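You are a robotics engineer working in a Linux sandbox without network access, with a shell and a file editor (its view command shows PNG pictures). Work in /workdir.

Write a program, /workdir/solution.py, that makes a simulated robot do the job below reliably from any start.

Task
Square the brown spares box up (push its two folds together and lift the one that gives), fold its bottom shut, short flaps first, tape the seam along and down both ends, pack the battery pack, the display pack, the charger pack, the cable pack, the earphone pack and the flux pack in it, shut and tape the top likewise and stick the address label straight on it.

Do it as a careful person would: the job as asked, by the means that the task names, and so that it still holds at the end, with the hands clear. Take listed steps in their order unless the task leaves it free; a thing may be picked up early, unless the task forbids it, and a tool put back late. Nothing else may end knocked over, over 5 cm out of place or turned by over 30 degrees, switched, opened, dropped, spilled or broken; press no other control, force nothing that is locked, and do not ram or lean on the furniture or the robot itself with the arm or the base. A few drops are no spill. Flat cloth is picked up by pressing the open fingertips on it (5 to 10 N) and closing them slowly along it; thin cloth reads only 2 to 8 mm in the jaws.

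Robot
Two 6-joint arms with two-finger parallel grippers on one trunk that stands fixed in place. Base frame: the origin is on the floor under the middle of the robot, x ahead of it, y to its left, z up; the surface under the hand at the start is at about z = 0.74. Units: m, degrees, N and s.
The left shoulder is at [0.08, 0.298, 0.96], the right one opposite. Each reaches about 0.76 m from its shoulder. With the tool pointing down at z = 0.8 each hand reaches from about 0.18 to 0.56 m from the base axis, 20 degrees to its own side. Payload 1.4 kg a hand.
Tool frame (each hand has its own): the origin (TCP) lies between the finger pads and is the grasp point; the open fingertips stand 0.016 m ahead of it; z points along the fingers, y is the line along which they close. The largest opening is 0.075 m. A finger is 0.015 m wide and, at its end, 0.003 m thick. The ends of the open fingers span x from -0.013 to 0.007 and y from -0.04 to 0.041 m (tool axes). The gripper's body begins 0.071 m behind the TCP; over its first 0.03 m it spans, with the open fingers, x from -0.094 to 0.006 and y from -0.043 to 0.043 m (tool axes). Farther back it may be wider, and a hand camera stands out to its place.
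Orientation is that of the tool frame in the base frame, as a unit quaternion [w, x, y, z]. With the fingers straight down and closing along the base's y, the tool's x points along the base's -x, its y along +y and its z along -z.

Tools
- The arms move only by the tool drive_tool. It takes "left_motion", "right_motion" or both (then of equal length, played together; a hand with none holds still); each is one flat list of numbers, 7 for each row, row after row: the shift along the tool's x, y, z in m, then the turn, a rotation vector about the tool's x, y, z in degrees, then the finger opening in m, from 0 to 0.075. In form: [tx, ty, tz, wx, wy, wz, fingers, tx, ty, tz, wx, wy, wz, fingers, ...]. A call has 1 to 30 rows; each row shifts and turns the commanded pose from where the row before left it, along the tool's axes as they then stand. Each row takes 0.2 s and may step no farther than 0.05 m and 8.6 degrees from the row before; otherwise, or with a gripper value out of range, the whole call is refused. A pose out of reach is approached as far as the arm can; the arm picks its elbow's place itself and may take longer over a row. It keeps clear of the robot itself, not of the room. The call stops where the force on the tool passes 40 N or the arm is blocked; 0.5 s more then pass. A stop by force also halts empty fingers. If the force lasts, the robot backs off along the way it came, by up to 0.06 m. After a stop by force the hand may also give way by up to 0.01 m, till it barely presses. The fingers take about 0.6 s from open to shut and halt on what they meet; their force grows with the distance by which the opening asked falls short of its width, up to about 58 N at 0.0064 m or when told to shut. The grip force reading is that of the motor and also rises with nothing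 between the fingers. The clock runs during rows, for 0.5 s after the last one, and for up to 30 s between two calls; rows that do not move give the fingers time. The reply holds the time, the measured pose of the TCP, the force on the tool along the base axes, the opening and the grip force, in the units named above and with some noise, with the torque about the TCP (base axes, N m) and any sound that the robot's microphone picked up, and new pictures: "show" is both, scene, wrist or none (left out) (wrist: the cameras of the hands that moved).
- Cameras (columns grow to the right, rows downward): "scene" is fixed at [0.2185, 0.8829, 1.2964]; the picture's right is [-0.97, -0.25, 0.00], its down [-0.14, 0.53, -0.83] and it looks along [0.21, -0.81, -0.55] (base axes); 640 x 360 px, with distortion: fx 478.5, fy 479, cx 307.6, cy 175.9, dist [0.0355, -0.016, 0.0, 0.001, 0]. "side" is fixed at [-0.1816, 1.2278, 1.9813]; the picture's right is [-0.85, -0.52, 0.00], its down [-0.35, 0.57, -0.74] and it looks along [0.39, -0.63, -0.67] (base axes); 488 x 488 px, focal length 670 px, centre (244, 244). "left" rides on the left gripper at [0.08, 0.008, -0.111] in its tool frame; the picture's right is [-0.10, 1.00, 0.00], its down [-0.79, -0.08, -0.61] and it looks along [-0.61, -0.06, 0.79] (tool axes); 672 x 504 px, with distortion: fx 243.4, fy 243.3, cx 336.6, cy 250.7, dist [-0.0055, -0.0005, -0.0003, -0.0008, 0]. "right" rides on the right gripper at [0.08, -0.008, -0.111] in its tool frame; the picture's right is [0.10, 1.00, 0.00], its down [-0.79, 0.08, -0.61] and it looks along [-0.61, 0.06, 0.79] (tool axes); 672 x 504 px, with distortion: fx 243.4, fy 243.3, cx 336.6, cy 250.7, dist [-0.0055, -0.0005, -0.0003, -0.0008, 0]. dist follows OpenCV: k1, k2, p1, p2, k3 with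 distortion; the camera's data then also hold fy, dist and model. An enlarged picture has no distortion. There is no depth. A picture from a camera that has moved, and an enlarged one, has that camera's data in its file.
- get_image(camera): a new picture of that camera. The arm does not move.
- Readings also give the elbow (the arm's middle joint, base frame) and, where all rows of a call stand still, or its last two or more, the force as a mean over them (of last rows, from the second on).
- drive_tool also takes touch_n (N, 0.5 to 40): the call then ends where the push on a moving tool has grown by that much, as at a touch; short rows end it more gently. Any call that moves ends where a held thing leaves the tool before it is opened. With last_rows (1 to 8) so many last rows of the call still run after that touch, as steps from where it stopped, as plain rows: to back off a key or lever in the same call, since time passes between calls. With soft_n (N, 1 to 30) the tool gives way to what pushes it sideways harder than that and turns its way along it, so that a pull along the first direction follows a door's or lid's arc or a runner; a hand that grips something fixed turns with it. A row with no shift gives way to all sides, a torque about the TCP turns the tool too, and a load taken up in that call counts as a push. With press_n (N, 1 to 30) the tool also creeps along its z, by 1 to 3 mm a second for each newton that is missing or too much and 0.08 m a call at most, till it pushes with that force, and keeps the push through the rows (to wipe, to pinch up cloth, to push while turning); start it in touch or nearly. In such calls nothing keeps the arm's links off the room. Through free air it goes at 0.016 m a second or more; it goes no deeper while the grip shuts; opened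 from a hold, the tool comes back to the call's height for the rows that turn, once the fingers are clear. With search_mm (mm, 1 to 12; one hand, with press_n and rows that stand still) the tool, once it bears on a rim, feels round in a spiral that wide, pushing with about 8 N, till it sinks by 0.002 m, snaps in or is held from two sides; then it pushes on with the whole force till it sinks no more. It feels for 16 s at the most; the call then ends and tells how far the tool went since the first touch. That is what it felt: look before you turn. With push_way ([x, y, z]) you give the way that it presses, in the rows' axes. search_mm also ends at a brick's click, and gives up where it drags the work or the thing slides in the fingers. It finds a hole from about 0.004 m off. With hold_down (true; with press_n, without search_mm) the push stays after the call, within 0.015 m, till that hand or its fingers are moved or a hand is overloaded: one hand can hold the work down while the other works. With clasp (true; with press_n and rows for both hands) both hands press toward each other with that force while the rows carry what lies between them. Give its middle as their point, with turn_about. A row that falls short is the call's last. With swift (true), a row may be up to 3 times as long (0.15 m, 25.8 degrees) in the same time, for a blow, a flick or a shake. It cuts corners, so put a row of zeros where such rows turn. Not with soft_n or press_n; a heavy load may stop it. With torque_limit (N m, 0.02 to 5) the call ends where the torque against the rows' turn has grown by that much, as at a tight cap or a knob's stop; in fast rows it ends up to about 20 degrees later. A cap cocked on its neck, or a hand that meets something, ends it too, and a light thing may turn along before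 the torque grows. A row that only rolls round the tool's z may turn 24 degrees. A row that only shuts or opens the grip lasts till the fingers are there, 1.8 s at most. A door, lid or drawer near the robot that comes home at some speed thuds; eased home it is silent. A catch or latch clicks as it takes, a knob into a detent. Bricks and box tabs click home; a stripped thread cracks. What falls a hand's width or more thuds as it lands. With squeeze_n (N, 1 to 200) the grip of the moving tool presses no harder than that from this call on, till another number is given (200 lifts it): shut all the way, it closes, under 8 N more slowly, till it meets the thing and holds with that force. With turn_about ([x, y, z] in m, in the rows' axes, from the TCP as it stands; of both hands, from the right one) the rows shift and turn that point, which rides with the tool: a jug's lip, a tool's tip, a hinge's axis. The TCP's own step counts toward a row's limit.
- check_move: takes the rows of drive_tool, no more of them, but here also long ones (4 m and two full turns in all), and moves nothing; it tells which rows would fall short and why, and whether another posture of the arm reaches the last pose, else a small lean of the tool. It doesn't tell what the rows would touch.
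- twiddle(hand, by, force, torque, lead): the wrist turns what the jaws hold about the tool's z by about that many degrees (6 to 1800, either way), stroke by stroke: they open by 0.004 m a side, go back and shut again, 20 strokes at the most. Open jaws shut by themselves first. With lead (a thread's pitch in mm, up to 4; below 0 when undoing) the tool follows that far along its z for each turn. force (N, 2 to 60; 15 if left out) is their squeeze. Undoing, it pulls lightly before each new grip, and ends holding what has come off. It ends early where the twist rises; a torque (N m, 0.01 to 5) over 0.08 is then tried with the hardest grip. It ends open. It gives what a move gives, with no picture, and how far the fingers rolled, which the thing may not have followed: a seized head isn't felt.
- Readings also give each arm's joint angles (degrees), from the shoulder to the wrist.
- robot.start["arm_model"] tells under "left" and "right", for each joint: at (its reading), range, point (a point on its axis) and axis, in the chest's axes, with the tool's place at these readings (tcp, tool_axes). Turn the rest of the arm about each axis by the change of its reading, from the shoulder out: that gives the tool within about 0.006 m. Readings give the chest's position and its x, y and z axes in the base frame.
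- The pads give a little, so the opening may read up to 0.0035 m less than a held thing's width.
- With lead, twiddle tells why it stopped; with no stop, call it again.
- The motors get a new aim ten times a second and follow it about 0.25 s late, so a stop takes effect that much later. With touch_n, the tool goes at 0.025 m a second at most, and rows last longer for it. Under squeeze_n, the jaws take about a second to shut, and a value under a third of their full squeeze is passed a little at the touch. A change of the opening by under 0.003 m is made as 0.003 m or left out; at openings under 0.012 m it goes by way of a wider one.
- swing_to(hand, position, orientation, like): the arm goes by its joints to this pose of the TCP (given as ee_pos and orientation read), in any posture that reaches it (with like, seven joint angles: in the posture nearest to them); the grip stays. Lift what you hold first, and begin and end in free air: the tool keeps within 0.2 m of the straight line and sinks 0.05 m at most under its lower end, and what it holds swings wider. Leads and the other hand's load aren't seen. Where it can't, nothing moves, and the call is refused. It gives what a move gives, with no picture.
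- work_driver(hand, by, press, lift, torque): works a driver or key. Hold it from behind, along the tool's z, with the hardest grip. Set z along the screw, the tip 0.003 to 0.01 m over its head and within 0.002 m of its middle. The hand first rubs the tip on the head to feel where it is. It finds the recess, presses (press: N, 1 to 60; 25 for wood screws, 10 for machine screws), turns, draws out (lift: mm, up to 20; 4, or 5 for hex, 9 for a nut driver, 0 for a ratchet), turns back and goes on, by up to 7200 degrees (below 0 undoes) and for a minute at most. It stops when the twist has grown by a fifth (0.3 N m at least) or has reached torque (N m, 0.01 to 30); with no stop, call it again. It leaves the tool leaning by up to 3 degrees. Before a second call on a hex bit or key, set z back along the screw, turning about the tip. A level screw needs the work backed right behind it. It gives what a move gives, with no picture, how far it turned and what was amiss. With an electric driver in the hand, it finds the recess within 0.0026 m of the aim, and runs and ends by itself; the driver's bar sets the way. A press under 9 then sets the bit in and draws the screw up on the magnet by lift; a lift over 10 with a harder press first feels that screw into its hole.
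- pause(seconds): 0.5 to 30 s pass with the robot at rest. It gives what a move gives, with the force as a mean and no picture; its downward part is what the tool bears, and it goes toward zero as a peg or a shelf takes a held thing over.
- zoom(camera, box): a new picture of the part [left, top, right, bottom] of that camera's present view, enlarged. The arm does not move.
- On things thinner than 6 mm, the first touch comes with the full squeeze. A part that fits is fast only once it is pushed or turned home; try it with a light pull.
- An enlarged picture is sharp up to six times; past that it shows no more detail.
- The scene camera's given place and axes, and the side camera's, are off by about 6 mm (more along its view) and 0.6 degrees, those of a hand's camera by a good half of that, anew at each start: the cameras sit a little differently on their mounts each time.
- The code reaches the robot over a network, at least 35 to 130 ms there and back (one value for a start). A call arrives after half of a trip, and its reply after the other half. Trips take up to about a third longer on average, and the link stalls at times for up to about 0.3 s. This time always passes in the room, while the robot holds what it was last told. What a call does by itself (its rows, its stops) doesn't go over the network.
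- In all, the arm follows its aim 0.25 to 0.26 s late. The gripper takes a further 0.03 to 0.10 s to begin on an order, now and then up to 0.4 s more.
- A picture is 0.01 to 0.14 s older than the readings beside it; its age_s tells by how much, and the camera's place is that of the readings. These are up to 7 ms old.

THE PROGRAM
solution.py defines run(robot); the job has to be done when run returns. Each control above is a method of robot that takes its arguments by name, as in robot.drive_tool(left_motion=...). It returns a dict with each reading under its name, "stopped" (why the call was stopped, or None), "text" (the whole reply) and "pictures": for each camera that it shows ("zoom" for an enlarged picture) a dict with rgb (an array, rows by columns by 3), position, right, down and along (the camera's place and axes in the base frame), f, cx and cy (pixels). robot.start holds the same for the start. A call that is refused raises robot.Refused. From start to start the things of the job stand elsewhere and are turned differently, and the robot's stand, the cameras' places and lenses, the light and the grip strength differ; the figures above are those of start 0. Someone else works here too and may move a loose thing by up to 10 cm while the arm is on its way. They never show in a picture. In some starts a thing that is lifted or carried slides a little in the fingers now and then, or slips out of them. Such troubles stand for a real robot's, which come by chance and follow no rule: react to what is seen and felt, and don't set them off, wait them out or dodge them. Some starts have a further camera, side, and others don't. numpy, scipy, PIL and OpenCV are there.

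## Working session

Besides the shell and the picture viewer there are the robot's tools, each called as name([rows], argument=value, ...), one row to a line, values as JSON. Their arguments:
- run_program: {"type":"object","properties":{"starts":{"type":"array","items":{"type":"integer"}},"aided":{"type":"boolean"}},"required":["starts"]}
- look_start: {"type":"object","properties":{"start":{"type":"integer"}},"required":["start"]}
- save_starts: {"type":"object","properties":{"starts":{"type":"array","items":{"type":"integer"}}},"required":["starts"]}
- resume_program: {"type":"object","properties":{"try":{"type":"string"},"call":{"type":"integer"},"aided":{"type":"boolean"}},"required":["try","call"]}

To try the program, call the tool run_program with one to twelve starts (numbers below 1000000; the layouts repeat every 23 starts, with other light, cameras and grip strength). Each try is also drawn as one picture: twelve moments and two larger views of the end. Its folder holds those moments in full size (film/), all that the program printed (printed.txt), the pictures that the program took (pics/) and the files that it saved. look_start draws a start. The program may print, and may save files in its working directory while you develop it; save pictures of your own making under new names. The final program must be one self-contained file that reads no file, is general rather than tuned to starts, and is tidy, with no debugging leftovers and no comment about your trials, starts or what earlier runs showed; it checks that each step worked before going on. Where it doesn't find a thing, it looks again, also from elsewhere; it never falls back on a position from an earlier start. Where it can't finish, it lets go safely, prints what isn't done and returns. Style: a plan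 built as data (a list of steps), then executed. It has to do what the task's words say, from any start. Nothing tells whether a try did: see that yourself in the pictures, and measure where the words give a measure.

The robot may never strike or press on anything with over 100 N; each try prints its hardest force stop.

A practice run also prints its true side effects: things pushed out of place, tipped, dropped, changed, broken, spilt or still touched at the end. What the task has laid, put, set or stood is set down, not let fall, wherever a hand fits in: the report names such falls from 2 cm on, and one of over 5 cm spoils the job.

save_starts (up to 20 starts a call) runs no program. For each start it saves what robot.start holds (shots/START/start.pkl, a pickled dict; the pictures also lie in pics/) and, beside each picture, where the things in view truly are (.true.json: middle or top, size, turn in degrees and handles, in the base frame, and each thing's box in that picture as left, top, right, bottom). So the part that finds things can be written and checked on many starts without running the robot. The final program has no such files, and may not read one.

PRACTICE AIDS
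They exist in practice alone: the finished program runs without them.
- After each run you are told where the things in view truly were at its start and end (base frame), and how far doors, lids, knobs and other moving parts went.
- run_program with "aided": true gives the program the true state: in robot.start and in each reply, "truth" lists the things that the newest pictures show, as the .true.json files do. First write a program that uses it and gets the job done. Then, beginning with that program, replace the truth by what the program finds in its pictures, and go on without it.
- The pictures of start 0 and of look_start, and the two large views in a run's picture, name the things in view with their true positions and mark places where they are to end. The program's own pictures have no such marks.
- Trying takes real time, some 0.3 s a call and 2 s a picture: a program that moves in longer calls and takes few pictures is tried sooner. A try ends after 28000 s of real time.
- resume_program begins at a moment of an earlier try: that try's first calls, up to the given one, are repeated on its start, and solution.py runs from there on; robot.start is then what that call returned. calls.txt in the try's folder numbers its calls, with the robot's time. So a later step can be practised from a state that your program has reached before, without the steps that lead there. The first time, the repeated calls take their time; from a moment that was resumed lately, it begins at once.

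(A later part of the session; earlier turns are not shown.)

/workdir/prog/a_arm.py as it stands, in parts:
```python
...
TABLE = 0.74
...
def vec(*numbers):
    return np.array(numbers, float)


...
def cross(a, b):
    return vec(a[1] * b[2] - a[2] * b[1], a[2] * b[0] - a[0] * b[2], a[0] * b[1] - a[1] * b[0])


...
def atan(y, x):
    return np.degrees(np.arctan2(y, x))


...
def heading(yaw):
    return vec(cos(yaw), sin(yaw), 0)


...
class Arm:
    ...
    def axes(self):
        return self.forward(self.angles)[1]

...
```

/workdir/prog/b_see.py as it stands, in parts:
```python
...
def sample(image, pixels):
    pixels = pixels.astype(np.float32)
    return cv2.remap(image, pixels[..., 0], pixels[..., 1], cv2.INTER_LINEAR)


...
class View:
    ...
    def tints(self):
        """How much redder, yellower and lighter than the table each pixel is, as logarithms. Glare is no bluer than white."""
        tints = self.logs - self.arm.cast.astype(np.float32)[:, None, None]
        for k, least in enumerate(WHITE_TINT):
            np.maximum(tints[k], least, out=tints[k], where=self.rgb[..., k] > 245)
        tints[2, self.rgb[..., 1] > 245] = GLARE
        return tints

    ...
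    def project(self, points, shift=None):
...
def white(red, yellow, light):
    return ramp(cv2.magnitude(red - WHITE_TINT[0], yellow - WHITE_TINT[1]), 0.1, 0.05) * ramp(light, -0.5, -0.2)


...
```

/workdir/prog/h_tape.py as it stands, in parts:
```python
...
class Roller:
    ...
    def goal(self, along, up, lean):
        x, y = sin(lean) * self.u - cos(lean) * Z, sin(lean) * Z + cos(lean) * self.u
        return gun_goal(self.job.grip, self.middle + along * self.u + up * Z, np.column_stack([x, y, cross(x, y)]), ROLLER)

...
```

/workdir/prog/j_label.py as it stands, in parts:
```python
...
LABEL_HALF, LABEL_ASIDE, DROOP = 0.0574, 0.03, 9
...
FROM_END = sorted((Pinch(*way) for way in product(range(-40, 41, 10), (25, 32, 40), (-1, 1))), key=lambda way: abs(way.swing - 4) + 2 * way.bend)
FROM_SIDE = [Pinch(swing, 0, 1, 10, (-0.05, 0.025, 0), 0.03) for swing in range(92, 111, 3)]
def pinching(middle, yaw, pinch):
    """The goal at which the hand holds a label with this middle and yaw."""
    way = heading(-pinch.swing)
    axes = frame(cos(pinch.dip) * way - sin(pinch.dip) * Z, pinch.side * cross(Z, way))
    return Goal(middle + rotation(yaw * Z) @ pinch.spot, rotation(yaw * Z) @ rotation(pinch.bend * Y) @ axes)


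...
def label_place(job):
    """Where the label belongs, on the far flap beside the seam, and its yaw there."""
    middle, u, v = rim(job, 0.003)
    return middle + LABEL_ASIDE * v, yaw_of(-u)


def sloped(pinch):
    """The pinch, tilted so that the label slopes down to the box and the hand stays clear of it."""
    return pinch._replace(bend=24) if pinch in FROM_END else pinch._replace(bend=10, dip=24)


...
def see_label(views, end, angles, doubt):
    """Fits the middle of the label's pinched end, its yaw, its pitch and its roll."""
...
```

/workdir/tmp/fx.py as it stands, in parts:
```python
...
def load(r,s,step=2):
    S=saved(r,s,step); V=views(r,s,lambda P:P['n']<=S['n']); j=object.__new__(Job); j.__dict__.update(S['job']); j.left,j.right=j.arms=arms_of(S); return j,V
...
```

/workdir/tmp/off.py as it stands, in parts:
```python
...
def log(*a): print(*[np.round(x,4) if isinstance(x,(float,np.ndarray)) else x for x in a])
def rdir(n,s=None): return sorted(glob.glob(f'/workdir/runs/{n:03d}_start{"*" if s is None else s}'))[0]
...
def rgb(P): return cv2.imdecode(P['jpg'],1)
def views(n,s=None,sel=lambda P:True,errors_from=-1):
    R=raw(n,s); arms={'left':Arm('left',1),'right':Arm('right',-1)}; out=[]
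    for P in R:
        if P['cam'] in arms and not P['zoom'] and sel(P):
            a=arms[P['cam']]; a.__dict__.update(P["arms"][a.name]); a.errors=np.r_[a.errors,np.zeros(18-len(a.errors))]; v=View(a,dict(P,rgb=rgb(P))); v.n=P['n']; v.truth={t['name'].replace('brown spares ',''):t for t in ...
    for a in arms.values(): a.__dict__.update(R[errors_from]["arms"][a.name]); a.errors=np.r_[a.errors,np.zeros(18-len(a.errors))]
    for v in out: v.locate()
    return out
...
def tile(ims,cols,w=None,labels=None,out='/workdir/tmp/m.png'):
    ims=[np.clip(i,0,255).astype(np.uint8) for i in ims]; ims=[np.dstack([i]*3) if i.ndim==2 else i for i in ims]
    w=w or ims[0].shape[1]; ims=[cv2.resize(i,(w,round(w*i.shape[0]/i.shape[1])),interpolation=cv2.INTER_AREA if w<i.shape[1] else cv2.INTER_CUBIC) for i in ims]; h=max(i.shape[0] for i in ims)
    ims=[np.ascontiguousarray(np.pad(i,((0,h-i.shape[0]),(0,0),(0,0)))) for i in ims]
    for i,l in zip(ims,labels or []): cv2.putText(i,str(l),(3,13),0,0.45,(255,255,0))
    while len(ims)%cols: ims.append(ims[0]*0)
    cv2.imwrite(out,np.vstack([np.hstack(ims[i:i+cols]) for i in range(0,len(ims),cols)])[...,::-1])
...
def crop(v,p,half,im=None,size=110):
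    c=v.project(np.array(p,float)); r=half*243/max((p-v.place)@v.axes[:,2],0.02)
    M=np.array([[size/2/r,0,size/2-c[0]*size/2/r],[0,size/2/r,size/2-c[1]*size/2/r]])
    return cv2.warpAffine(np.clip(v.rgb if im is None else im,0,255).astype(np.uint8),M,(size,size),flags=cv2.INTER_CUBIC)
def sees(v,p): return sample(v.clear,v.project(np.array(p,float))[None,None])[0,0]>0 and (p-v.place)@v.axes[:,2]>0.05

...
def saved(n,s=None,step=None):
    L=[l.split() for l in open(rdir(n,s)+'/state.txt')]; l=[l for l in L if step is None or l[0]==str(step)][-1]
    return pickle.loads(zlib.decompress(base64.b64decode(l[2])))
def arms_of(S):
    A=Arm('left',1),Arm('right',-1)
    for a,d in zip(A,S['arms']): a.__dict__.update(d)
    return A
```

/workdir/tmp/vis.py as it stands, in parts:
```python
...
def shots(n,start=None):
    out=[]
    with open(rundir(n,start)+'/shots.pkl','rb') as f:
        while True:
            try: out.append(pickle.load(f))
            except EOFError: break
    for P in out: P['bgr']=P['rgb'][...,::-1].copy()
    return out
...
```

```bash
cd /workdir && cat prog/a_arm.py
```

```text
"""Sets up the brown spares box, packs it, tapes it shut and labels it.

The job is the list PLAN at the end of this file. All places are measured with the two hand
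cameras, by fitting the outlines of known shapes. Units are metres, degrees and newtons.
"""
from collections import namedtuple
from functools import partial
from itertools import product

import cv2
import numpy as np
from scipy.spatial.transform import Rotation

# ---------------------------------------------------------------- geometry

X, Y, Z = np.eye(3)
FLAT = X + Y
TABLE = 0.74


class Trouble(Exception):
    """A step did not work."""


def vec(*numbers):
    return np.array(numbers, float)


def norm(v):
    return float(np.linalg.norm(v))


def unit(v):
    return np.asarray(v, float) / norm(v)


def cross(a, b):
    return vec(a[1] * b[2] - a[2] * b[1], a[2] * b[0] - a[0] * b[2], a[0] * b[1] - a[1] * b[0])


def sin(angle):
    return np.sin(np.radians(angle))


def cos(angle):
    return np.cos(np.radians(angle))


def atan(y, x):
    return np.degrees(np.arctan2(y, x))


def wrap(angle, period=360):
    return (angle + period / 2) % period - period / 2


def heading(yaw):
    return vec(cos(yaw), sin(yaw), 0)


def yaw_of(v):
    return atan(v[1], v[0])


def level(point, z):
    return vec(point[0], point[1], z)


def rotation(turn):
    turn = np.radians(turn)
    return cv2.Rodrigues(turn)[0] if turn.ndim == 1 else Rotation.from_rotvec(turn).as_matrix()


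def turn_of(matrix):
    return np.degrees(Rotation.from_matrix(matrix).as_rotvec())


def frame(z, x):
    """The orientation with this z axis whose x axis is nearest to x."""
    z = unit(z)
    x = unit(x - z * (x @ z))
    return np.column_stack([x, cross(z, x), z])


# ---------------------------------------------------------------- the arms

LOW = vec(-148, -88, 2, -88, 2, -118)
HIGH = vec(173, 118, 175, 88, 178, 118)
REST = vec(0, 0, 90, 0, 90, 0)
LINKS = np.array([(0.02, 0, 0), (0, 0, 0.264), (0.245, 0, 0.06), (0.074, 0, 0), (0, 0, 0), (0.1663, 0, -0.044)])
FRICTION = vec(0.24, 0.95, 0.76, 1.06, 1.0, 0.71)
STIFFNESS = np.radians(vec(80, 80, 80, 10, 10, 10))
# How far off the joints' zeros, the camera's turn and shift, and the shoulder's turn and shift may be.
DOUBT = vec(0.6, 0.6, 0.7, 2.5, 2.5, 3, 0.4, 0.4, 0.3, 0.004, 0.0025, 0.005, 0.5, 0.7, 0.1, 0.008, 0.005, 0.004)
TIP = vec(0, 0, 0.016)
OPEN = 0.075
HULL = np.array([TIP, (0.105, 0, -0.11), (-0.094, 0.045, -0.06), (-0.094, -0.045, -0.06), (0, 0.06, -0.06), (0, -0.06, -0.06)])
CLEAR, LOW_CLEAR = 0.955, 0.855
DECK = vec(-1, -0.435, 0), vec(0.165, 0.435, 0.865)
HOUSING = np.array([*product((0.08, 0.105), (-0.018, 0.018), (-0.138, -0.108)), *product((-0.094, 0.007), (-0.043, 0.043), (-0.087, -0.06))])

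Goal = namedtuple('Goal', 'place axes opening force point', defaults=(None, None, TIP))
Goal.__doc__ = 'Where a point of the tool is to be, with the tool axes, the opening and the force that it exerts.'


class Arm:
    """One arm: its kinematics, its calibration and what it was last told."""

    def __init__(self, name, side):
        self.name, self.side = name, side
        self.shoulder = vec(0.06, 0.3 * side, 0.96)
        self.errors, self.doubt, self.stand = np.zeros(len(DOUBT)), np.diag(DOUBT), np.eye(3)
        self.reading = self.sent = self.wanted = None
        self.opening = self.width = OPEN
        self.load, self.bulk, self.cast = None, HULL, np.zeros(3)

    def ideal(self):
        return Arm(self.name, self.side)

    def correct(self, change, doubt):
        self.errors, self.doubt = self.errors + change, doubt
        self.stand, self.shoulder = rotation(self.errors[12:15]), self.shoulder + change[15:]

    def chain(self, angles):
        """The joints' places and axes, the TCP and the tool axes."""
        s = -self.side
        place, axes, points, lines = self.shoulder, self.stand, [], []
        for axis, angle, link in zip((s * Z, Y, Y, Y, -s * Z, s * X), (angles - REST).T, LINKS):
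            points.append(place)
            lines.append(axes @ axis)
            axes = axes @ rotation(np.multiply.outer(angle, axis))
            place = place + axes @ link
        return points, lines, place, axes @ np.column_stack([-Z, Y, X])

    def forward(self, angles, point=TIP):
        place, axes = self.chain(angles)[2:]
        return place + axes @ point, axes

    def inverse(self, place, axes, point=TIP):
        """Joint angles, and the least margin to a limit (below zero: out of reach)."""
        s = -self.side
        axes = self.stand.T @ axes
        wrist = (place - self.shoulder) @ self.stand - axes @ (point + vec(0.044, 0, 0.1663))
        out = unit(wrist * FLAT)
        across, z = cross(Z, out), axes[:, 2]
        pitch, yaw = atan(-z[2], z @ out), np.degrees(np.arcsin(np.clip(z @ across, -1, 1)))
        r, h = wrist @ out - 0.02 - 0.074 * cos(pitch), wrist[2] + 0.074 * sin(pitch)
        upper, fore = 0.264, np.hypot(0.245, 0.06)
        spare = upper + fore - 0.005 - np.hypot(r, h)
        span = np.clip(np.hypot(r, h), 0.03, upper + fore - 0.004)
        lift = 90 - atan(h, r) - np.degrees(np.arccos((upper ** 2 + span ** 2 - fore ** 2) / (2 * upper * span)))
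        elbow = 180 + atan(0.06, 0.245) - np.degrees(np.arccos((upper ** 2 + fore ** 2 - span ** 2) / (2 * upper * fore)))
        up = cross(out * cos(pitch) - Z * sin(pitch), across)
        roll = atan(-axes[:, 0] @ cross(z, up), -axes[:, 0] @ up)
        angles = vec(s * yaw_of(out), lift, elbow, wrap(pitch - lift - elbow + 90), 90 - s * yaw, s * roll)
        read = angles - self.errors[:6]
        return angles, min((read - LOW).min(), (HIGH - read).min(), spare * 1000)

    def solve(self, goal):
        return self.inverse(goal.place, goal.axes, goal.point)[0]

    def margin(self, goal, wall=-1.0):
        """The degrees to a joint's limit or the millimetres to spare from the robot's trunk and the wall, whichever are fewest."""
        angles, margin = self.inverse(goal.place, goal.axes, goal.point)
        joints, _, place, axes = self.ideal().chain(angles - self.errors[:6])
        links = np.linspace(joints[2:5], [*joints[3:5], place + axes @ vec(-0.044, 0, -0.1)], 5).reshape(-1, 3)
        housing = place + HOUSING @ axes.T
        gaps = [np.linalg.norm(housing - joints[1], axis=1) - 0.07]
        for points, radius in ((links, 0.05), (housing, 0.018)):
            deck, pole = np.maximum(DECK[0] - points, points - DECK[1]).max(1), np.hypot(*points.T[:2]) - 0.09
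            gaps += [deck - radius, pole - radius, points[:, 1] - wall - radius]
        return min(margin, 1000 * np.concatenate(gaps).min())

    def lean(self, place, z, x, margin=8, most=1.0):
        """Tool axes near z and x, leant as little as lets the arm reach the place: outward, or back if it is near."""
        out, choices = (place - self.shoulder) * FLAT, []
        for k, way in product(np.arange(0, most, 0.04), (unit(out), -X)[:1 + (norm(out) < 0.45)]):
            axes = frame(unit(z) + k * way, x)
            choices.append((self.margin(Goal(place, axes)) - k, axes))
            if choices[-1][0] + k >= margin:
                return axes
        return max(choices, key=lambda choice: choice[0])[1]

    def jacobian(self, angles, point):
        points, lines, place, axes = self.chain(angles)
        return np.cross(lines, place + axes @ point - points)

    def force_for(self, shift, point=TIP):
        """The force that would move this point of the tool by that much against the soft joints."""
        lever = self.jacobian(self.wanted, point)
        return np.linalg.solve(np.radians(lever.T / STIFFNESS @ lever), shift)

    @property
    def angles(self):
        return self.reading + self.errors[:6]

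    @property
    def axes(self):
        return self.forward(self.angles)[1]

    def at(self, point=TIP):
        return self.forward(self.angles, point)[0]

    def goal(self, point=TIP):
        return Goal(*self.forward(self.wanted, point), self.opening, None, point)

    def hull(self, angles):
        place, axes = self.chain(angles)[2:]
        return place[..., None, :] + self.bulk @ np.swapaxes(axes, -1, -2)

    def arc(self, start, end, rows, floor):
        """Joint angles from start to end, with the shoulder raised where the hand would sink below the floor."""
        path, (first, last) = np.linspace(start, end, rows + 1), self.hull(np.array([start, end]))[..., 2].min(1)
        for k, row in enumerate(path):
            while self.hull(row)[:, 2].min() < min(floor, first + 0.02 * k, last + 0.02 * (rows - k)) - 0.002 and row[1] > -60:
                row[1] -= 0.5
        return [*path[1:], end]


class Body:
    """Both arms, driven in joint angles with allowance for friction, load and the wanted force."""

    def __init__(self, robot):
        self.robot = robot
        self.left, self.right = self.arms = Arm('left', 1), Arm('right', -1)
        self.reply = None
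        self.take(robot.start)
        self.settle()

    def take(self, reply):
        self.reply = reply
        for arm in self.arms:
            w, *xyz = reply[arm.name + '_orientation']
            posed = arm.ideal().inverse(vec(*reply[arm.name + '_ee_pos']), Rotation.from_quat(xyz + [w]).as_matrix(), 0 * TIP)[0]
            joints = np.delete(vec(*reply[arm.name + '_joint angles']), 2)
            arm.reading = joints + np.clip(posed - joints, -0.3, 0.3) / 2
            arm.width = reply[arm.name + '_grip_width']

    def settle(self):
        """After a stop the robot's command is the measured pose."""
        for arm in self.arms:
            arm.sent, arm.wanted = arm.reading, arm.angles

    def call(self, control, **arguments):
        reply = getattr(self.robot, control)(**arguments)
        if 'left_ee_pos' in reply:
            self.take(reply)
        return reply

    def heard(self, sound):
        return any(line.startswith('heard') and sound in line for line in self.reply['text'].split('\n'))

    def pause(self, seconds):
        self.call('pause', seconds=seconds)

    def anchor(self, arm):
        """Sends the command once as a pose, so that the rows that follow count from a known one."""
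        place, axes = arm.ideal().chain(arm.sent)[2:]
        *xyz, w = Rotation.from_matrix(axes).as_quat().tolist()
        try:
            self.call('swing_to', hand=arm.name, position=place.tolist(), orientation=[w] + xyz,
                      like=np.insert(arm.sent, 2, 0).tolist())
        except self.robot.Refused:
            pass

    def send(self, plans, **options):
        """Plays lists of (motor angles, opening), one for each arm. False if the robot stopped."""
        rows, stops = {arm: [] for arm in plans}, {arm: [arm.sent] for arm in plans}
        for stage in zip(*plans.values()):
            parts = 1
            for arm, (angles, _) in zip(plans, stage):
                (p, a), (q, b) = arm.chain(stops[arm][-1])[2:], arm.chain(angles)[2:]
                parts = max(parts, int(norm(q - p) / 0.043) + 1, int(norm(turn_of(a.T @ b)) / 7.6) + 1)
            for arm, (angles, opening) in zip(plans, stage):
                for step in np.linspace(stops[arm][-1], angles, parts + 1)[1:]:
                    (p, a), (q, b) = arm.chain(stops[arm][-1])[2:], arm.chain(step)[2:]
                    rows[arm].append([*(a.T @ (q - p)), *turn_of(a.T @ b), opening])
                    stops[arm].append(step)
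        count = len(next(iter(rows.values())))
        for first in range(0, count, 30):
            last = min(first + 30, count)
            for arm in plans:
                options[arm.name + '_motion'] = np.ravel(rows[arm][first:last]).tolist()
                arm.sent, arm.opening = stops[arm][last], rows[arm][last - 1][6]
            if self.call('drive_tool', **options)['stopped']:
                self.settle()
                return False
        return True

    def drive(self, paths):
        """Plays lists of (true joint angles, goal or None), one for each arm."""
        plans = {}
        for arm, path in paths.items():
            at, lead, opening, plans[arm] = arm.angles, np.zeros(6), arm.opening, []
            for angles, goal in path:
                moving = np.abs(angles - at) > 0.08
                lead, at = np.where(moving, FRICTION * np.sign(angles - at), lead), np.where(moving, angles, at)
                motors = angles + lead - arm.errors[:6]
                if arm.load:
                    motors += arm.jacobian(angles, arm.load[1]) @ (arm.load[0] * Z) / STIFFNESS
                if goal and goal.force is not None:
                    motors += arm.jacobian(angles, goal.point) @ goal.force / STIFFNESS
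                if goal and goal.opening is not None:
                    opening = float(np.clip(goal.opening, 0, OPEN))
                plans[arm].append((np.clip(motors, LOW + 0.3, HIGH - 0.3), opening))
            arm.wanted = path[-1][0]
        return self.send(plans)

    def play(self, paths):
        """Plays lists of goals, one row for each goal."""
        return self.drive({arm: [(arm.solve(goal), goal) for goal in path] for arm, path in paths.items()})

    def move(self, goals, step=0.03, rows=1):
        """Goes straight to the goals."""
        starts = {arm: arm.goal(goal.point) for arm, goal in goals.items()}
        turns = {arm: turn_of(starts[arm].axes.T @ goal.axes) for arm, goal in goals.items()}
        for arm, goal in goals.items():
            rows = max(rows, int(norm(goal.place - starts[arm].place) / step) + 1, int(norm(turns[arm]) / 7) + 1)
        return self.play({arm: [goal._replace(place=starts[arm].place * (1 - k) + goal.place * k,
                                              axes=starts[arm].axes @ rotation(turns[arm] * k))
                                for k in np.linspace(0, 1, rows + 1)[1:]] for arm, goal in goals.items()})

    def reach(self, arm, goal, step=0.012):
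        """Goes straight to the goal and makes up for what friction leaves. Tells how far off the hand stays."""
        aim = goal.place
        for _ in range(3):
            going = self.move({arm: goal._replace(place=aim)}, step, 2)
            miss = arm.at(goal.point) - goal.place
            if not going or not 0.0025 < norm(miss) < 0.014:
                break
            aim = aim - 0.5 * miss
        return norm(miss)

    def swing(self, targets, floor=CLEAR):
        """Goes by the joints to these angles, keeping the hands above the floor between the ends."""
        rows = max(int(np.abs(angles - arm.wanted).max() / 6) + 2 for arm, angles in targets.items())
        return self.drive({arm: [(row, None) for row in arm.arc(arm.wanted, angles, rows, floor)] for arm, angles in targets.items()})

    def rise(self, *arms, height=CLEAR + 0.01):
        """Lifts the hands straight up, out of everything on the table."""
        paths = {}
        for arm in arms:
            place, axes = arm.forward(arm.wanted)
            if arm.hull(arm.wanted)[:, 2].min() < height - 0.012:
                places = np.linspace(place, level(place, max(height, place[2] + 0.01)), 8)[1:]
                paths[arm] = [Goal(p, arm.lean(p, axes[:, 2], axes[:, 0], 2)) for p in places]
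        done = not paths or self.play(paths)
        for arm in arms:
            if done and np.abs(arm.sent - arm.reading).max() > 2.2:
                self.anchor(arm)
        return done

    def hover(self, goals, height=CLEAR + 0.01):
        """Brings the hands over their goals, clear of everything on the table."""
        self.rise(*goals, height=height)
        targets = {}
        for arm, goal in goals.items():
            over = level(goal.place + goal.axes @ (TIP - goal.point), max(height, goal.place[2]))
            targets[arm] = arm.inverse(over, arm.lean(over, goal.axes[:, 2], goal.axes[:, 0]))[0]
            if goal.opening is not None:
                arm.opening = goal.opening
        done = self.swing(targets, height - 0.01)
        for arm in goals if done else ():
            self.anchor(arm)
        return done

    def grip(self, arm, opening, **options):
        return self.send({arm: [(arm.sent, float(np.clip(opening, 0, OPEN)))] * 2}, **options)
```

```bash
cd /workdir && cat > tmp/d129.py <<'E'
exec(open('/workdir/tmp/off.py').read())
V=views(106,129); print(len(V),[ (v.arm.name,v.arm.cast) for v in V[:2]])
p=vec(0.557,0.305,TABLE+0.036)
S=[v for v in V if sees(v,p)]
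print(len(S))
S=S[::max(1,len(S)//12)][:12]
ims=[];lab=[]
for v in S:
    t=v.tints(); c=v.project(p); 
    print(v.n,v.arm.name,sample(cv2.merge(list(t)),c[None,None])[0,0],sample(v.rgb,c[None,None])[0,0], sample(v.rgb,v.project(vec(0.56,0.22,TABLE))[None,None])[0,0], sample(cv2.merge(list(t)),v.project(vec(0.56,0.22,TABLE))[None,None])[0,0])
    ims+=[crop(v,p,0.08,size=150),crop(v,p,0.08,im=white(*t)*255,size=150)]; lab+=[f'{v.n}{v.arm.name[0]}','']
tile(ims,8,150,lab)
E
python3 tmp/d129.py; grep -i charger runs/106_start129/*.txt | grep -v state | cut -c1-200 | head -5; ls runs/106_start129
```

```text
42 [('left', array([-0.0189,  0.0851,  5.4772])), ('right', array([0.012 , 0.0799, 5.2451]))]
26
3 left [-0.0186 -0.1081  0.664 ] [223 233 239] [203 178 137] [ 0.1469  0.1671 -0.1425]
6 left [ 0.0172 -0.0861  1.    ] [255 255 255] [207 181 140] [ 0.1516  0.1662 -0.1245]
9 left [ 0.0046 -0.0882  1.    ] [251 254 254] [199 174 135] [ 0.1498  0.1614 -0.1677]
12 left [ 0.0131 -0.0872  1.    ] [255 255 255] [207 181 140] [ 0.1504  0.1642 -0.1186]
15 left [ 0.0051 -0.0926  0.9336] [252 252 253] [195 171 131] [ 0.1508  0.169  -0.1763]
18 left [-0.0044 -0.0984  0.411 ] [207 213 215] [194 169 130] [ 0.1525  0.1672 -0.1869]
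21 left [-0.0182 -0.1008  0.3912] [231 241 246] [185 161 125] [ 0.1531  0.1624 -0.2319]
24 left [ 0.0169 -0.0854  1.    ] [255 255 255] [204 178 137] [ 0.1509  0.1665 -0.1404]
40 left [-0.0035 -0.0967  1.    ] [248 255 255] [191 167 129] [ 0.1486  0.1679 -0.2144]
46 left [ 0.0034 -0.0982  1.    ] [246 250 255] [131 122 107] [ 0.0839  0.0379 -0.5645]
49 left [-0.0292 -0.121  -0.0838] [193 204 212] [163 140 109] [ 0.1636  0.1646 -0.3663]
56 left [ 0.0102 -0.0886  1.    ] [254 255 255] [188 165 126] [ 0.1509  0.1722 -0.2114]
runs/106_start129/log.txt:[47] survey 0.28 -0.444 [0.4814 -0.2051 -0.6535] [0.7131 -0.3225 -119.7] {'battery': array([  0.3413,   0.346 , 138.0244]), 'display': array([  0.4373,   0.5494, 165.938 ]), 
runs/106_start129/log.txt:[57] survey 0.28 -0.444 [0.4806 -0.2052 -0.7934] [0.7136 -0.3227 -119.6] {'battery': array([  0.3417,   0.3446, 137.9617]), 'display': array([  0.4377,   0.5487, 166.0438]), 
runs/106_start129/log.txt:[66] survey 0.28 -0.444 [0.4809 -0.2051 -0.7438] [0.7137 -0.3226 -119.6] {'battery': array([  0.3415,   0.3445, 137.846 ]), 'display': array([  0.4375,   0.5486, 166.0098]), 
runs/106_start129/printed.txt:Not done: find the other things; move the packs out of the way; square the box up; stand it bottom up; fold the short bottom flaps; lay the tape gun ready; turn the box f
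calls.txt
film
film.png
log.txt
pics
printed.txt
shots.pkl
solution.py
state.txt
```

View /workdir/tmp/m.png

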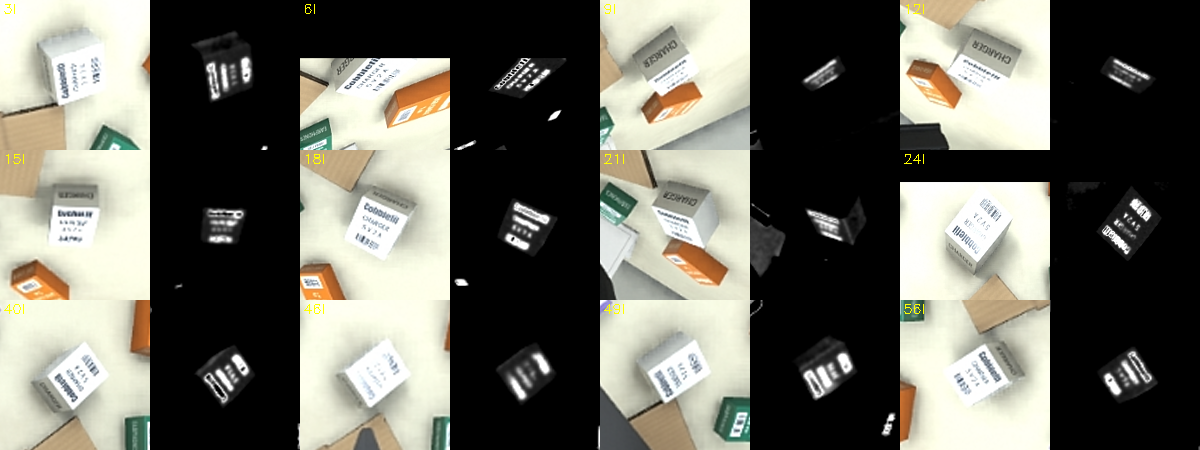

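```bash
cd /workdir && ls runs/*/shots.pkl | sed 's/runs.//; s/_start/:/; s/.shots.pkl//' | awk -F: '$1>=88' | tr '\n' ' '; cat > tmp/sat.py <<'E'
exec(open('/workdir/tmp/off.py').read())
import re
seen=set()
for d in sorted(glob.glob('/workdir/runs/*/shots.pkl'),reverse=True):
    r,s=map(int,re.findall(r'(\d+)_start(\d+)',d)[0])
    if r<88 or s in seen: continue
    try: S=saved(r,s,2 if (r,s)!=(106,129) else 1)
    except Exception as e: continue
    R=[]
    with open(d,'rb') as f:
        for _ in range(30):
            try: R.append(pickle.load(f))
            except EOFError: break
    if len(R)<30 or R[0]['n']>5: continue
    seen.add(s); out=f'{r}:{s:3d}'
    for k,name in enumerate(('left','right')):
        I=[rgb(P) for P in R if P['cam']==name]; c=S['arms'][k]['cast']
        fr=np.array([[(i[...,ch]>245).mean() for ch in range(3)] for i in I])
        out+=f' | {c[0]:5.2f} {c[1]:5.2f} {c[2]:4.2f} med '+' '.join(f'{x*100:2.0f}' for x in np.median(fr,0))+' max '+' '.join(f'{x*100:2.0f}' for x in fr.max(0))
    print(out)
E
python3 tmp/sat.py
```

```text
088:10 088:11 088:17 088:18 088:23 088:25 088:27 088:7 090:23 091:12 091:13 091:16 091:19 091:24 091:25 091:26 091:28 091:29 091:34 091:43 091:50 092:25 093:25 094:25 095:25 096:25 097:25 098:25 099:48 099:51 099:53 099:54 099:55 099:56 099:58 099:59 099:60 099:61 099:66 099:73 100:66 101:66 102:54 103:103 103:108 103:109 103:110 103:111 103:112 103:113 103:114 103:92 103:93 103:95 103:98 105:121 105:125 106:121 106:125 106:127 106:128 106:129 106:130 106:131 106:132 106:133 106:134 106:135 106:136 106:136 |  0.02  0.12 5.32 med  0  0  0 max 12  9  1 |  0.06  0.17 5.34 med  0  0  0 max  0  0  0
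106:135 |  0.03  0.15 5.19 med  0  0  0 max  0  0  1 |  0.04  0.16 5.23 med  0  0  0 max  1  1  1
106:134 |  0.09  0.22 5.49 med  4  0  0 max 19  5  1 |  0.03  0.18 5.29 med  0  0  0 max  0  0  0
106:133 |  0.03  0.14 5.14 med  0  0  0 max  0  0  0 |  0.06  0.14 5.23 med  0  0  0 max  1  1  1
106:132 |  0.02  0.18 5.35 med  0  0  0 max 10  7  1 |  0.12  0.22 5.39 med  0  0  0 max 12  1  0
106:131 |  0.06  0.14 5.17 med  0  0  0 max  0  0  0 |  0.02  0.12 5.12 med  0  0  0 max  0  0  0
106:130 |  0.10  0.19 5.18 med  0  0  0 max  0  0  0 |  0.07  0.18 5.22 med  0  0  0 max  1  0  0
106:129 | -0.02  0.09 5.48 med  9 10  4 max 23 25 14 |  0.01  0.08 5.25 med  0  0  0 max  0  0  0
106:128 |  0.07  0.22 5.30 med  0  0  0 max  4  1  0 |  0.09  0.24 5.14 med  0  0  0 max  0  0  0
106:127 |  0.10  0.20 5.36 med  0  0  0 max  6  0  0 |  0.07  0.17 5.42 med  1  0  0 max 12  5  1
106:125 |  0.03  0.15 5.38 med  0  0  0 max  6  1  0 |  0.00  0.13 5.41 med  0  0  0 max  3  5  1
106:121 |  0.03  0.10 5.65 med 29 25 16 max 44 42 37 |  0.01  0.11 5.27 med  0  0  0 max  1  0  0
103: 98 |  0.18  0.23 5.34 med  0  0  0 max  8  0  0 |  0.05  0.15 5.27 med  0  0  0 max  0  0  0
103: 95 |  0.00  0.14 5.30 med  0  0  0 max  4  4  1 |  0.05  0.19 5.59 med 11  5  0 max 20 14  1
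103: 93 | -0.00  0.13 5.40 med  1  2  1 max 13 13  2 |  0.04  0.15 5.35 med  0  0  0 max  1  1  1
103: 92 |  0.07  0.21 5.20 med  0  0  0 max  0  0  0 |  0.03  0.18 5.23 med  0  0  0 max  1  1  0
103:114 |  0.06  0.15 5.13 med  0  0  0 max  0  0  0 |  0.07  0.16 5.33 med  0  0  0 max  9  4  2
103:113 |  0.08  0.18 5.12 med  0  0  0 max  0  0  0 |  0.11  0.17 5.37 med  0  0  0 max  4  0  0
103:112 |  0.04  0.14 5.42 med  3  0  0 max 16  5  2 |  0.00  0.11 5.33 med  0  0  0 max  3  3  2
103:111 | -0.01  0.13 5.35 med  0  0  0 max 10  9  2 |  0.03  0.18 5.25 med  0  0  0 max  1  0  0
103:110 |  0.00  0.09 5.29 med  0  0  0 max  0  0  0 | -0.00  0.07 5.24 med  0  0  0 max  0  0  1
103:109 | -0.02  0.13 5.16 med  0  0  0 max  0  0  0 |  0.03  0.14 5.19 med  0  0  0 max  0  0  1
103:108 |  0.11  0.23 5.43 med  9  0  0 max 19  7  0 |  0.11  0.23 5.44 med  4  0  0 max 19  7  0
103:103 |  0.01  0.13 5.44 med  0  0  0 max 17 15  3 |  0.00  0.13 5.46 med  2  2  1 max  6  7  4
99: 73 |  0.07  0.17 5.33 med  0  0  0 max  2  1  1 |  0.08  0.17 5.42 med  1  0  0 max  6  2  0
99: 66 |  0.06  0.18 5.49 med  9  3  0 max 21 15  4 |  0.09  0.22 5.37 med  1  1  0 max  8  4  0
99: 61 |  0.10  0.18 5.23 med  0  0  0 max  1  0  0 |  0.10  0.19 5.23 med  0  0  0 max  2  0  0
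99: 60 | -0.02  0.14 5.22 med  0  0  0 max  0  0  0 | -0.01  0.13 5.30 med  0  0  0 max  0  0  0
99: 59 |  0.04  0.18 5.59 med 14  7  0 max 25 18  1 |  0.05  0.18 5.45 med  1  0  0 max  6  2  1
99: 58 |  0.00  0.15 5.32 med  0  0  0 max  3  2  0 |  0.02  0.13 5.40 med  1  0  0 max 13 10  2
99: 56 | -0.04  0.10 5.30 med  0  0  0 max  0  0  1 |  0.01  0.13 5.38 med  0  0  0 max  0  0  0
99: 55 |  0.03  0.17 5.32 med  0  0  0 max  0  0  0 |  0.06  0.20 5.42 med  0  0  0 max  2  1  0
99: 54 |  0.06  0.16 5.17 med  0  0  0 max  1  0  0 |  0.03  0.14 5.21 med  0  0  0 max  0  0  0
99: 53 |  0.08  0.15 5.32 med  0  0  0 max  2  0  0 |  0.03  0.12 5.24 med  0  0  0 max  1  0  0
99: 51 |  0.04  0.14 4.96 med  0  0  0 max  0  0  0 |  0.05  0.15 5.33 med  0  0  0 max  0  0  0
99: 48 |  0.01  0.11 5.42 med  0  0  0 max 17 12  1 |  0.05  0.13 5.44 med  0  0  0 max  9  3  1
91: 50 |  0.15  0.24 5.60 med 34 14  0 max 52 34  3 |  0.04  0.18 5.54 med 14 12  5 max 36 33 20
91: 43 |  0.10  0.22 5.26 med  0  0  0 max  1  0  0 |  0.02  0.20 5.32 med  0  0  0 max  1  1  0
91: 34 | -0.02  0.09 5.26 med  0  0  0 max  0  0  0 | -0.00  0.10 5.27 med  0  0  0 max  0  0  0
91: 29 |  0.02  0.15 5.17 med  0  0  0 max  0  0  0 | -0.01  0.16 5.28 med  0  0  0 max  2  3  0
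91: 28 |  0.08  0.22 5.34 med  2  0  0 max 18  4  0 |  0.05  0.20 5.43 med  2  1  0 max 14 10  1
91: 26 |  0.02  0.18 5.26 med  0  0  0 max  1  1  1 |  0.01  0.09 5.34 med  0  0  0 max  4  3  1
91: 25 |  0.03  0.19 5.33 med  0  0  0 max  0  0  0 |  0.04  0.16 5.35 med  0  0  0 max  2  1  0
91: 24 |  0.04  0.19 5.40 med  0  0  0 max  8  1  0 |  0.06  0.19 5.50 med  3  1  0 max 13  7  1
91: 19 |  0.01  0.11 5.18 med  0  0  0 max  0  0  0 |  0.00  0.12 5.23 med  0  0  0 max  0  0  0
91: 16 |  0.08  0.18 5.36 med  0  0  0 max 11  1  1 |  0.06  0.17 5.43 med  1  0  0 max  5  1  0
91: 13 | -0.02  0.12 5.27 med  0  0  0 max  0  0  0 |  0.10  0.19 5.38 med  1  0  0 max  5  1  0
91: 12 |  0.03  0.15 5.25 med  0  0  0 max  0  0  0 |  0.07  0.17 5.31 med  0  0  0 max  3  0  0
88:  7 |  0.03  0.24 5.39 med  0  0  0 max  7  1  0 |  0.06  0.23 5.37 med  0  0  0 max  5  0  0
88: 27 |  0.06  0.16 5.34 med  0  0  0 max  3  0  0 |  0.04  0.15 5.39 med  0  0  0 max  3  2  1
88: 23 |  0.05  0.13 5.37 med  2  0  0 max 11  5  2 |  0.07  0.15 5.27 med  0  0  0 max  0  0  0
88: 18 |  0.03  0.12 5.14 med  0  0  0 max  0  0  0 |  0.04  0.13 5.11 med  0  0  0 max  0  0  0
88: 17 |  0.07  0.15 5.57 med 22 12  1 max 41 35 12 |  0.04  0.13 5.42 med  1  0  0 max  4  2  1
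88: 11 |  0.05  0.20 5.21 med  0  0  0 max  0  0  0 |  0.06  0.22 5.20 med  0  0  0 max  0  0  0
88: 10 |  0.09  0.21 5.36 med  0  0  0 max  1  0  0 |  0.08  0.23 5.38 med  0  0  0 max  1  0  0
```

```bash
cd /workdir && cat prog/j_label.py; awk '/==== 25/,0' runs/106_start121/log.txt | cut -c1-170 | head -30
```

```text
# ---------------------------------------------------------------- the label

LABEL_HALF, LABEL_ASIDE, DROOP = 0.0574, 0.03, 9
DAB = (0.012, 0), (0.005, 0), (0.001, 0), (0, 1.5), (0, 4), (0, 7), (0, 7), (0.002, 1), (0.012, 0)
Pinch = namedtuple('Pinch', 'swing bend side dip spot lift', defaults=(0, (-0.042, 0.02, 0), 0.1))
Pinch.__doc__ = 'How the hand holds a spot of the label: turned in its plane by swing and out of it by dip, with its end bent up by bend.'
FROM_END = sorted((Pinch(*way) for way in product(range(-40, 41, 10), (25, 32, 40), (-1, 1))), key=lambda way: abs(way.swing - 4) + 2 * way.bend)
FROM_SIDE = [Pinch(swing, 0, 1, 10, (-0.05, 0.025, 0), 0.03) for swing in range(92, 111, 3)]


def pinching(middle, yaw, pinch):
    """The goal at which the hand holds a label with this middle and yaw."""
    way = heading(-pinch.swing)
    axes = frame(cos(pinch.dip) * way - sin(pinch.dip) * Z, pinch.side * cross(Z, way))
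    return Goal(middle + rotation(yaw * Z) @ pinch.spot, rotation(yaw * Z) @ rotation(pinch.bend * Y) @ axes)


def peeling(job, pinch):
    """The goals over, before and at the label on its feeder, and the two that peel it off."""
    yaw = job.label[2] + 90
    goal = pinching(level(job.label, TABLE + 0.0757), yaw, pinch)._replace(opening=0.04)
    before, back = shifted(goal, -0.035 * goal.axes[:, 2]), -heading(yaw) * (pinch in FROM_END)
    return [raised(before, pinch.lift), before, goal,
            shifted(goal, 0.02 * Z + 0.012 * back, opening=0), shifted(goal, 0.07 * Z + 0.025 * back, opening=0)]


def least_margin(job, goals):
    return min(job.right.margin(goal, job.wall) for goal in goals)


def set_for_label(job):
    """Turns the box to suit the hand, which has to take the label from the side if the feeder stands close to the robot."""
    from_end = any(least_margin(job, peeling(job, pinch)) > 3 for pinch in FROM_END)
    shove(job, *(FOR_LABEL if from_end else FOR_LABEL + vec(0, 0.02, 45)))


def label_place(job):
    """Where the label belongs, on the far flap beside the seam, and its yaw there."""
    middle, u, v = rim(job, 0.003)
    return middle + LABEL_ASIDE * v, yaw_of(-u)


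def sloped(pinch):
    """The pinch, tilted so that the label slopes down to the box and the hand stays clear of it."""
    return pinch._replace(bend=24) if pinch in FROM_END else pinch._replace(bend=10, dip=24)


def peel_label(job):
    """Pinches the label's free end and peels it off its feeder. Tells how it is held."""
    body, arm = job.body, job.right
    job.park(job.left)
    job.label = job.sight(arm, [LABEL_SHAPE], white, job.label, range(-180, 0, 10), job.table & (GRID[..., 1] < job.wall + 0.26))[0]
    laid = {pinch: pinching(*label_place(job), sloped(pinch)) for pinch in FROM_END + FROM_SIDE}
    margins = {pinch: min(least_margin(job, peeling(job, pinch) + [goal, raised(goal, 0.1)]), 3) for pinch, goal in laid.items()}
    pinch = max(margins, key=margins.get)
    log('pinch', job.label, pinch, margins[pinch])
    if margins[pinch] < -10:
        raise Trouble('the label is out of reach')
    over, before, goal, lifted, after = peeling(job, pinch)
    job.rise(arm)
    arm.opening = goal.opening
    if body.swing({arm: arm.solve(over)}, 0.9) and body.reach(arm, before, 0.02) < 0.01 and body.reach(arm, goal) < 0.008:
        body.grip(arm, 0, squeeze_n=200)
        labrep('shut')
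        body.move({arm: lifted}, 0.008)
        body.move({arm: after}, 0.01)
        labrep('after')
    body.move({arm: raised(arm.goal(), pinch.lift - 0.01)}, 0.02)
    return pinch


def see_label(views, end, angles, doubt):
    """Fits the middle of the label's pinched end, its yaw, its pitch and its roll."""
    def sheet(x, y, z, yaw, pitch, roll):
        axes = rotation(yaw * Z) @ rotation(pitch * Y) @ rotation(roll * X)
        return [vec(x, y, z) + brick(0, 2 * LABEL_HALF, -0.0382, 0.0382, 0, 0.0003) @ axes.T]

    return align(views, sheet, (*end, *angles), (0.01, 0.01, 0.004 * doubt, 8, 10 * doubt, 10 * doubt), white, (40, 30, 22, 14, 8, 5, 3, 3), spacing=4)


def lay_label(job, pinch):
    """Lays the held label on the box from its free end on, holds it there and draws the fingers off it.

    False if no label is in the hand.
    """
    body, left, right = job.body, job.left, job.right
    target, turn = label_place(job)
    way, views = heading(turn), []
    goal = pinching(target + 0.09 * Z, turn, pinch)
    body.swing({right: right.solve(raised(goal, 0.03))}, 0.95)
    body.reach(right, goal)
    for _ in range(2):
        views += job.look({left: patch(-0.06, 0.06, -0.08, 0.08, 0.04) + target}, views, 0.97)
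    end = target + 0.097 * Z - LABEL_HALF * way
    normal = goal.axes[:, 1] * np.sign(goal.axes[2, 1])
    fit = see_label(views, end, (turn, pinch.bend + DROOP, atan(normal @ cross(way, Z), normal[2])), 1)
    labrep('held')
    if fit.share < 0.5:
        return False
    yaw, pitch, roll = fit.values[3:] + DROOP * Y
    spin = rotation(wrap(turn - yaw + 2 * atan(sin(pitch / 2) * sin(roll / 2), cos(pitch / 2) * cos(roll / 2))) * Z)
    goal = Goal(level(end + spin @ (goal.place - fit.values[:3]), target[2]), spin @ goal.axes)
    finger = Goal(target, left.lean(target + 0.02 * Z, -Z - 0.3 * way, cross(Z, way)), 0)
    job.hover({left: shifted(finger, 0.07 * way)})
    for height, ahead in ((0.065, 0.016), (0.05, 0.014), (0.035, 0.007), (0.022, 0.003), (0.012, 0)):
        body.reach(right, shifted(goal, height * Z + ahead * way))
    labrep('laid')
    body.move({left: shifted(finger, 0.04 * way + 0.02 * Z)})
    for along in (0.04, 0.015, -0.005):
        body.move({left: shifted(finger, along * way + 0.012 * Z)}, 0.015)
        press_down(job, shifted(finger, along * way), [(0, force, 0) for force in (0, 3, 7)])
        if along > 0:
            body.move({left: shifted(finger, along * way + 0.012 * Z)}, rows=2)
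    labrep('pressed')
    body.move({right: raised(goal, 0.016)._replace(opening=0.016)}, rows=4)
    labrep('open')
    body.move({right: shifted(goal, 0.02 * Z - 0.037 * way)}, 0.006)
    labrep('out')
    body.move({left: raised(finger, 0.015), right: raised(right.goal(), 0.08)}, 0.02)
    job.park(right)
    return True


def stick_label(job):
    for _ in range(3):
        if lay_label(job, sloped(peel_label(job))):
            return
        job.body.grip(job.right, 0.04)
    raise Trouble('the label does not come off its feeder')


def smooth_label(job):
    """Dabs the label down all over and checks that it lies flat and straight."""
    left, (target, turn), views = job.left, label_place(job), []
    way, across = heading(turn), heading(turn + 90)
    for aside, ahead in ((0, -1), (0.026, 1), (-0.026, -1)):
        places = target + aside * across + ahead * np.linspace(-0.048, 0.048, 6)[:, None] * way
        dabs = [Goal(place, left.lean(place + 0.02 * Z, -Z - 0.15 * way, across), 0) for place in places]
        job.body.move({left: raised(dabs[0], 0.015)})
        job.body.play({left: [raised(dab, height)._replace(force=-force * Z) for dab in dabs for height, force in DAB]})
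        labrep('lane')
    locate_box(job)
    target, turn = label_place(job)
    for _ in range(2):
        views += job.look({left: patch(-0.06, 0.06, -0.08, 0.08, 0) + target}, views)
    fit = see_label(views, target - LABEL_HALF * heading(turn), (turn, 0, 0), 0.1)
    job.park(*job.arms)
    labrep('end')
    if fit.share < 0.6 or abs(wrap(fit.values[3] - job.box[2], 180)) > 6:
        raise Trouble('the label does not lie flat and straight')
[1055] ==== 25 stick the label on  clock 1505
[1061] find white [0.584 -0.456 -90] 0.866 [0.5786 -0.4492 -85.54] 1 137
[1061] pinch [0.5786 -0.4492 -85.54] (20 25 -1 0 (-0.042 0.02 0) 0.1) 3
[1087] find white [0.464 -0.372 -130] 0.1507 [0.4605 -0.3767 -128.3] 0.125 21
[1087] find white [0.708 -0.512 -50] 0.03702 [0.708 -0.512 -50] 0 0
[1087] find white [0.448 -0.5 -50] 0.01588 [0.4496 -0.4986 -51.34] 0.00641 1
[1087] find white [0.536 -0.472 -40] 0.009587 [0.5363 -0.4673 -40.73] 0.02424 4
[1087] find white [0.644 -0.276 -130] 0.008575 [0.6439 -0.2666 -123.4] 0.05357 9
[1091] find white [0.708 -0.508 -110] 0.09909 [0.71 -0.5087 -110] 0.09023 12
[1091] find white [0.464 -0.372 -130] 0.09756 [0.4605 -0.3767 -128.3] 0.06502 21
[1091] find white [0.428 -0.504 -100] 0.08598 [0.428 -0.504 -100] 0 0
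[1091] find white [0.56 -0.516 -60] 0.03688 [0.5598 -0.5156 -60.65] 0.004386 1
[1091] find white [0.652 -0.276 -130] 0.01402 [0.6451 -0.2682 -123.3] 0.01521 4
[1095] find white [0.704 -0.508 -110] 0.1029 [0.7073 -0.5092 -110.8] 0.09043 17
[1095] find white [0.392 -0.496 -90] 0.07833 [0.392 -0.496 -90] 0 0
[1095] find white [0.464 -0.388 -180] 0.06771 [0.4672 -0.3963 -181.5] 0.04082 18
[1095] find white [0.516 -0.492 -90] 0.04701 [0.516 -0.492 -90] 0 0
[1095] find white [0.712 -0.312 -90] 0.02212 [0.712 -0.312 -90] 0 0
[1099] find white [0.692 -0.512 -60] 0.1164 [0.6888 -0.5162 -57.47] 0.1053 26
[1099] find white [0.248 -0.504 -90] 0.104 [0.248 -0.504 -90] 0 0
[1099] find white [0.372 -0.5 -90] 0.08112 [0.372 -0.5 -90] 0 0
[1099] find white [0.496 -0.496 -90] 0.0785 [0.4961 -0.4989 -87.04] 0.004415 2
[1099] find white [0.224 -0.392 -180] 0.0644 [0.2273 -0.3903 -188.8] 0.0458 18
[1103] find white [0.248 -0.504 -90] 0.08988 [0.248 -0.504 -90] 0 0
[1103] find white [0.696 -0.512 -60] 0.08793 [0.6945 -0.5139 -56.74] 0.09709 30
[1103] find white [0.464 -0.5 -80] 0.08103 [0.4639 -0.4992 -80.69] 0.003175 2
[1103] find white [0.344 -0.5 -90] 0.06001 [0.344 -0.5 -90] 0 0
[1103] find white [0.224 -0.392 -180] 0.05497 [0.2273 -0.3903 -188.8] 0.0458 18
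[1103] TROUBLE it is not where it was
```

```bash
cd /workdir && cat > tmp/d121.py <<'E'
exec(open('/workdir/tmp/off.py').read())
V=views(106,121,lambda P:P['n']>1061 and P['cam']=='left')
ims=[]
for v in V:
    t=v.tints(); ims+=[v.rgb,white(*t)*255,(v.rgb[...,2]>245)*255]
tile(ims,3,420,[v.n for v in V for _ in range(3)])
E
python3 tmp/d121.py
```

```text
(no output)
```

View /workdir/tmp/m.png

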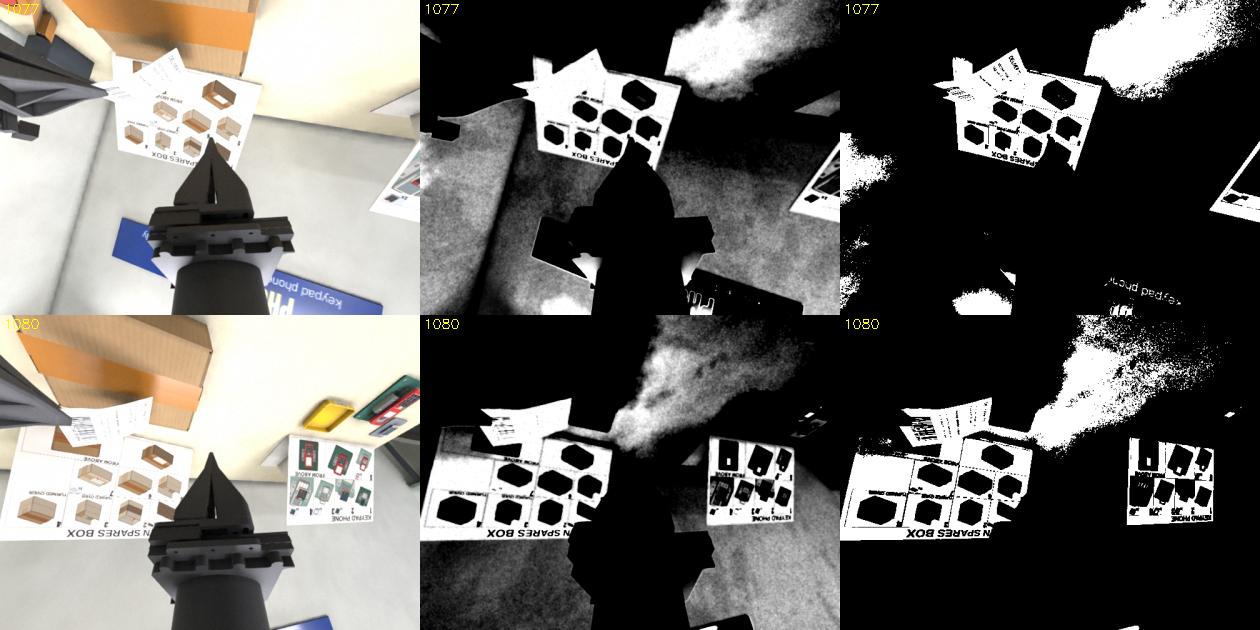

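```bash
cd /workdir && cat > tmp/lab.py <<'E'
exec(open('/workdir/tmp/off.py').read())
import re
def labviews(r,s):
    S=saved(r,s,25); j=object.__new__(Job); j.__dict__.update(S['job']); j.left,j.right=j.arms=arms_of(S)
    V=views(r,s,lambda P:P['n']>S['n'] and P['cam']=='left')
    L=[l for l in open(rdir(r,s)+'/log.txt') if '] pinch' in l][0]
    sw,be,si,di=map(int,re.findall(r'\((-?\d+) (-?\d+) (-?\d+) (-?\d+)',L)[0])
    pinch=[p for p in FROM_END+FROM_SIDE if p[:4]==(sw,be,si,di)][0]
    return j,V,sloped(pinch)
if __name__=='__main__':
  ims=[];lab=[]
  for d in sorted(glob.glob('/workdir/runs/10[36]*/shots.pkl')):
    r,s=map(int,re.findall(r'(\d+)_start(\d+)',d)[0])
    try: j,V,pinch=labviews(r,s)
    except Exception as e: continue
    target,turn=label_place(j); way=heading(turn); goal=pinching(target+0.09*Z,turn,pinch); end=target+0.097*Z-LABEL_HALF*way
    normal = goal.axes[:, 1] * np.sign(goal.axes[2, 1]); ang=(turn, pinch.bend + DROOP, atan(normal @ cross(way, Z), normal[2]))
    fit=see_label(V[:2],end,ang,1)
    print(r,s,pinch[:4],target[:2],'share %.2f'%fit.share,fit.count,np.round((fit.values[:3]-end)*1000),np.round(fit.values[3:]-ang),[np.round(v.place-target,2) for v in V[:2]])
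    for v in V[:2]: ims.append(crop(v,target+0.08*Z,0.13,size=150)); lab.append(s)
  tile(ims,8,150,lab)
E
python3 tmp/lab.py
```

```text
Traceback (most recent call last):
  File "/workdir/tmp/lab.py", line 21, in <module>
    tile(ims,8,150,lab)
    ~~~~^^^^^^^^^^^^^^^
  File "<string>", line 29, in tile
ValueError: max() iterable argument is empty
```

View /workdir/tmp/m.png

```text
The path /workdir/tmp/m.png does not exist. Please provide a valid path.
```

```bash
cd /workdir && python3 - <<'E'
__name__='x'
exec(open('/workdir/tmp/lab.py').read())
labviews(106,121)
E
cut -d' ' -f1,2 runs/106_start121/state.txt | tr '\n' ';'
```

```text
0 0;1 39;2 50;3 118;4 185;5 210;6 227;7 254;8 270;9 312;10 441;11 498;12 517;13 557;14 601;15 638;16 690;17 730;18 785;19 804;20 825;21 843;22 887;23 1016;24 1032;25 1055;Traceback (most recent call last):
  File "<stdin>", line 3, in <module>
  File "<string>", line 7, in labviews
IndexError: list index out of range
```

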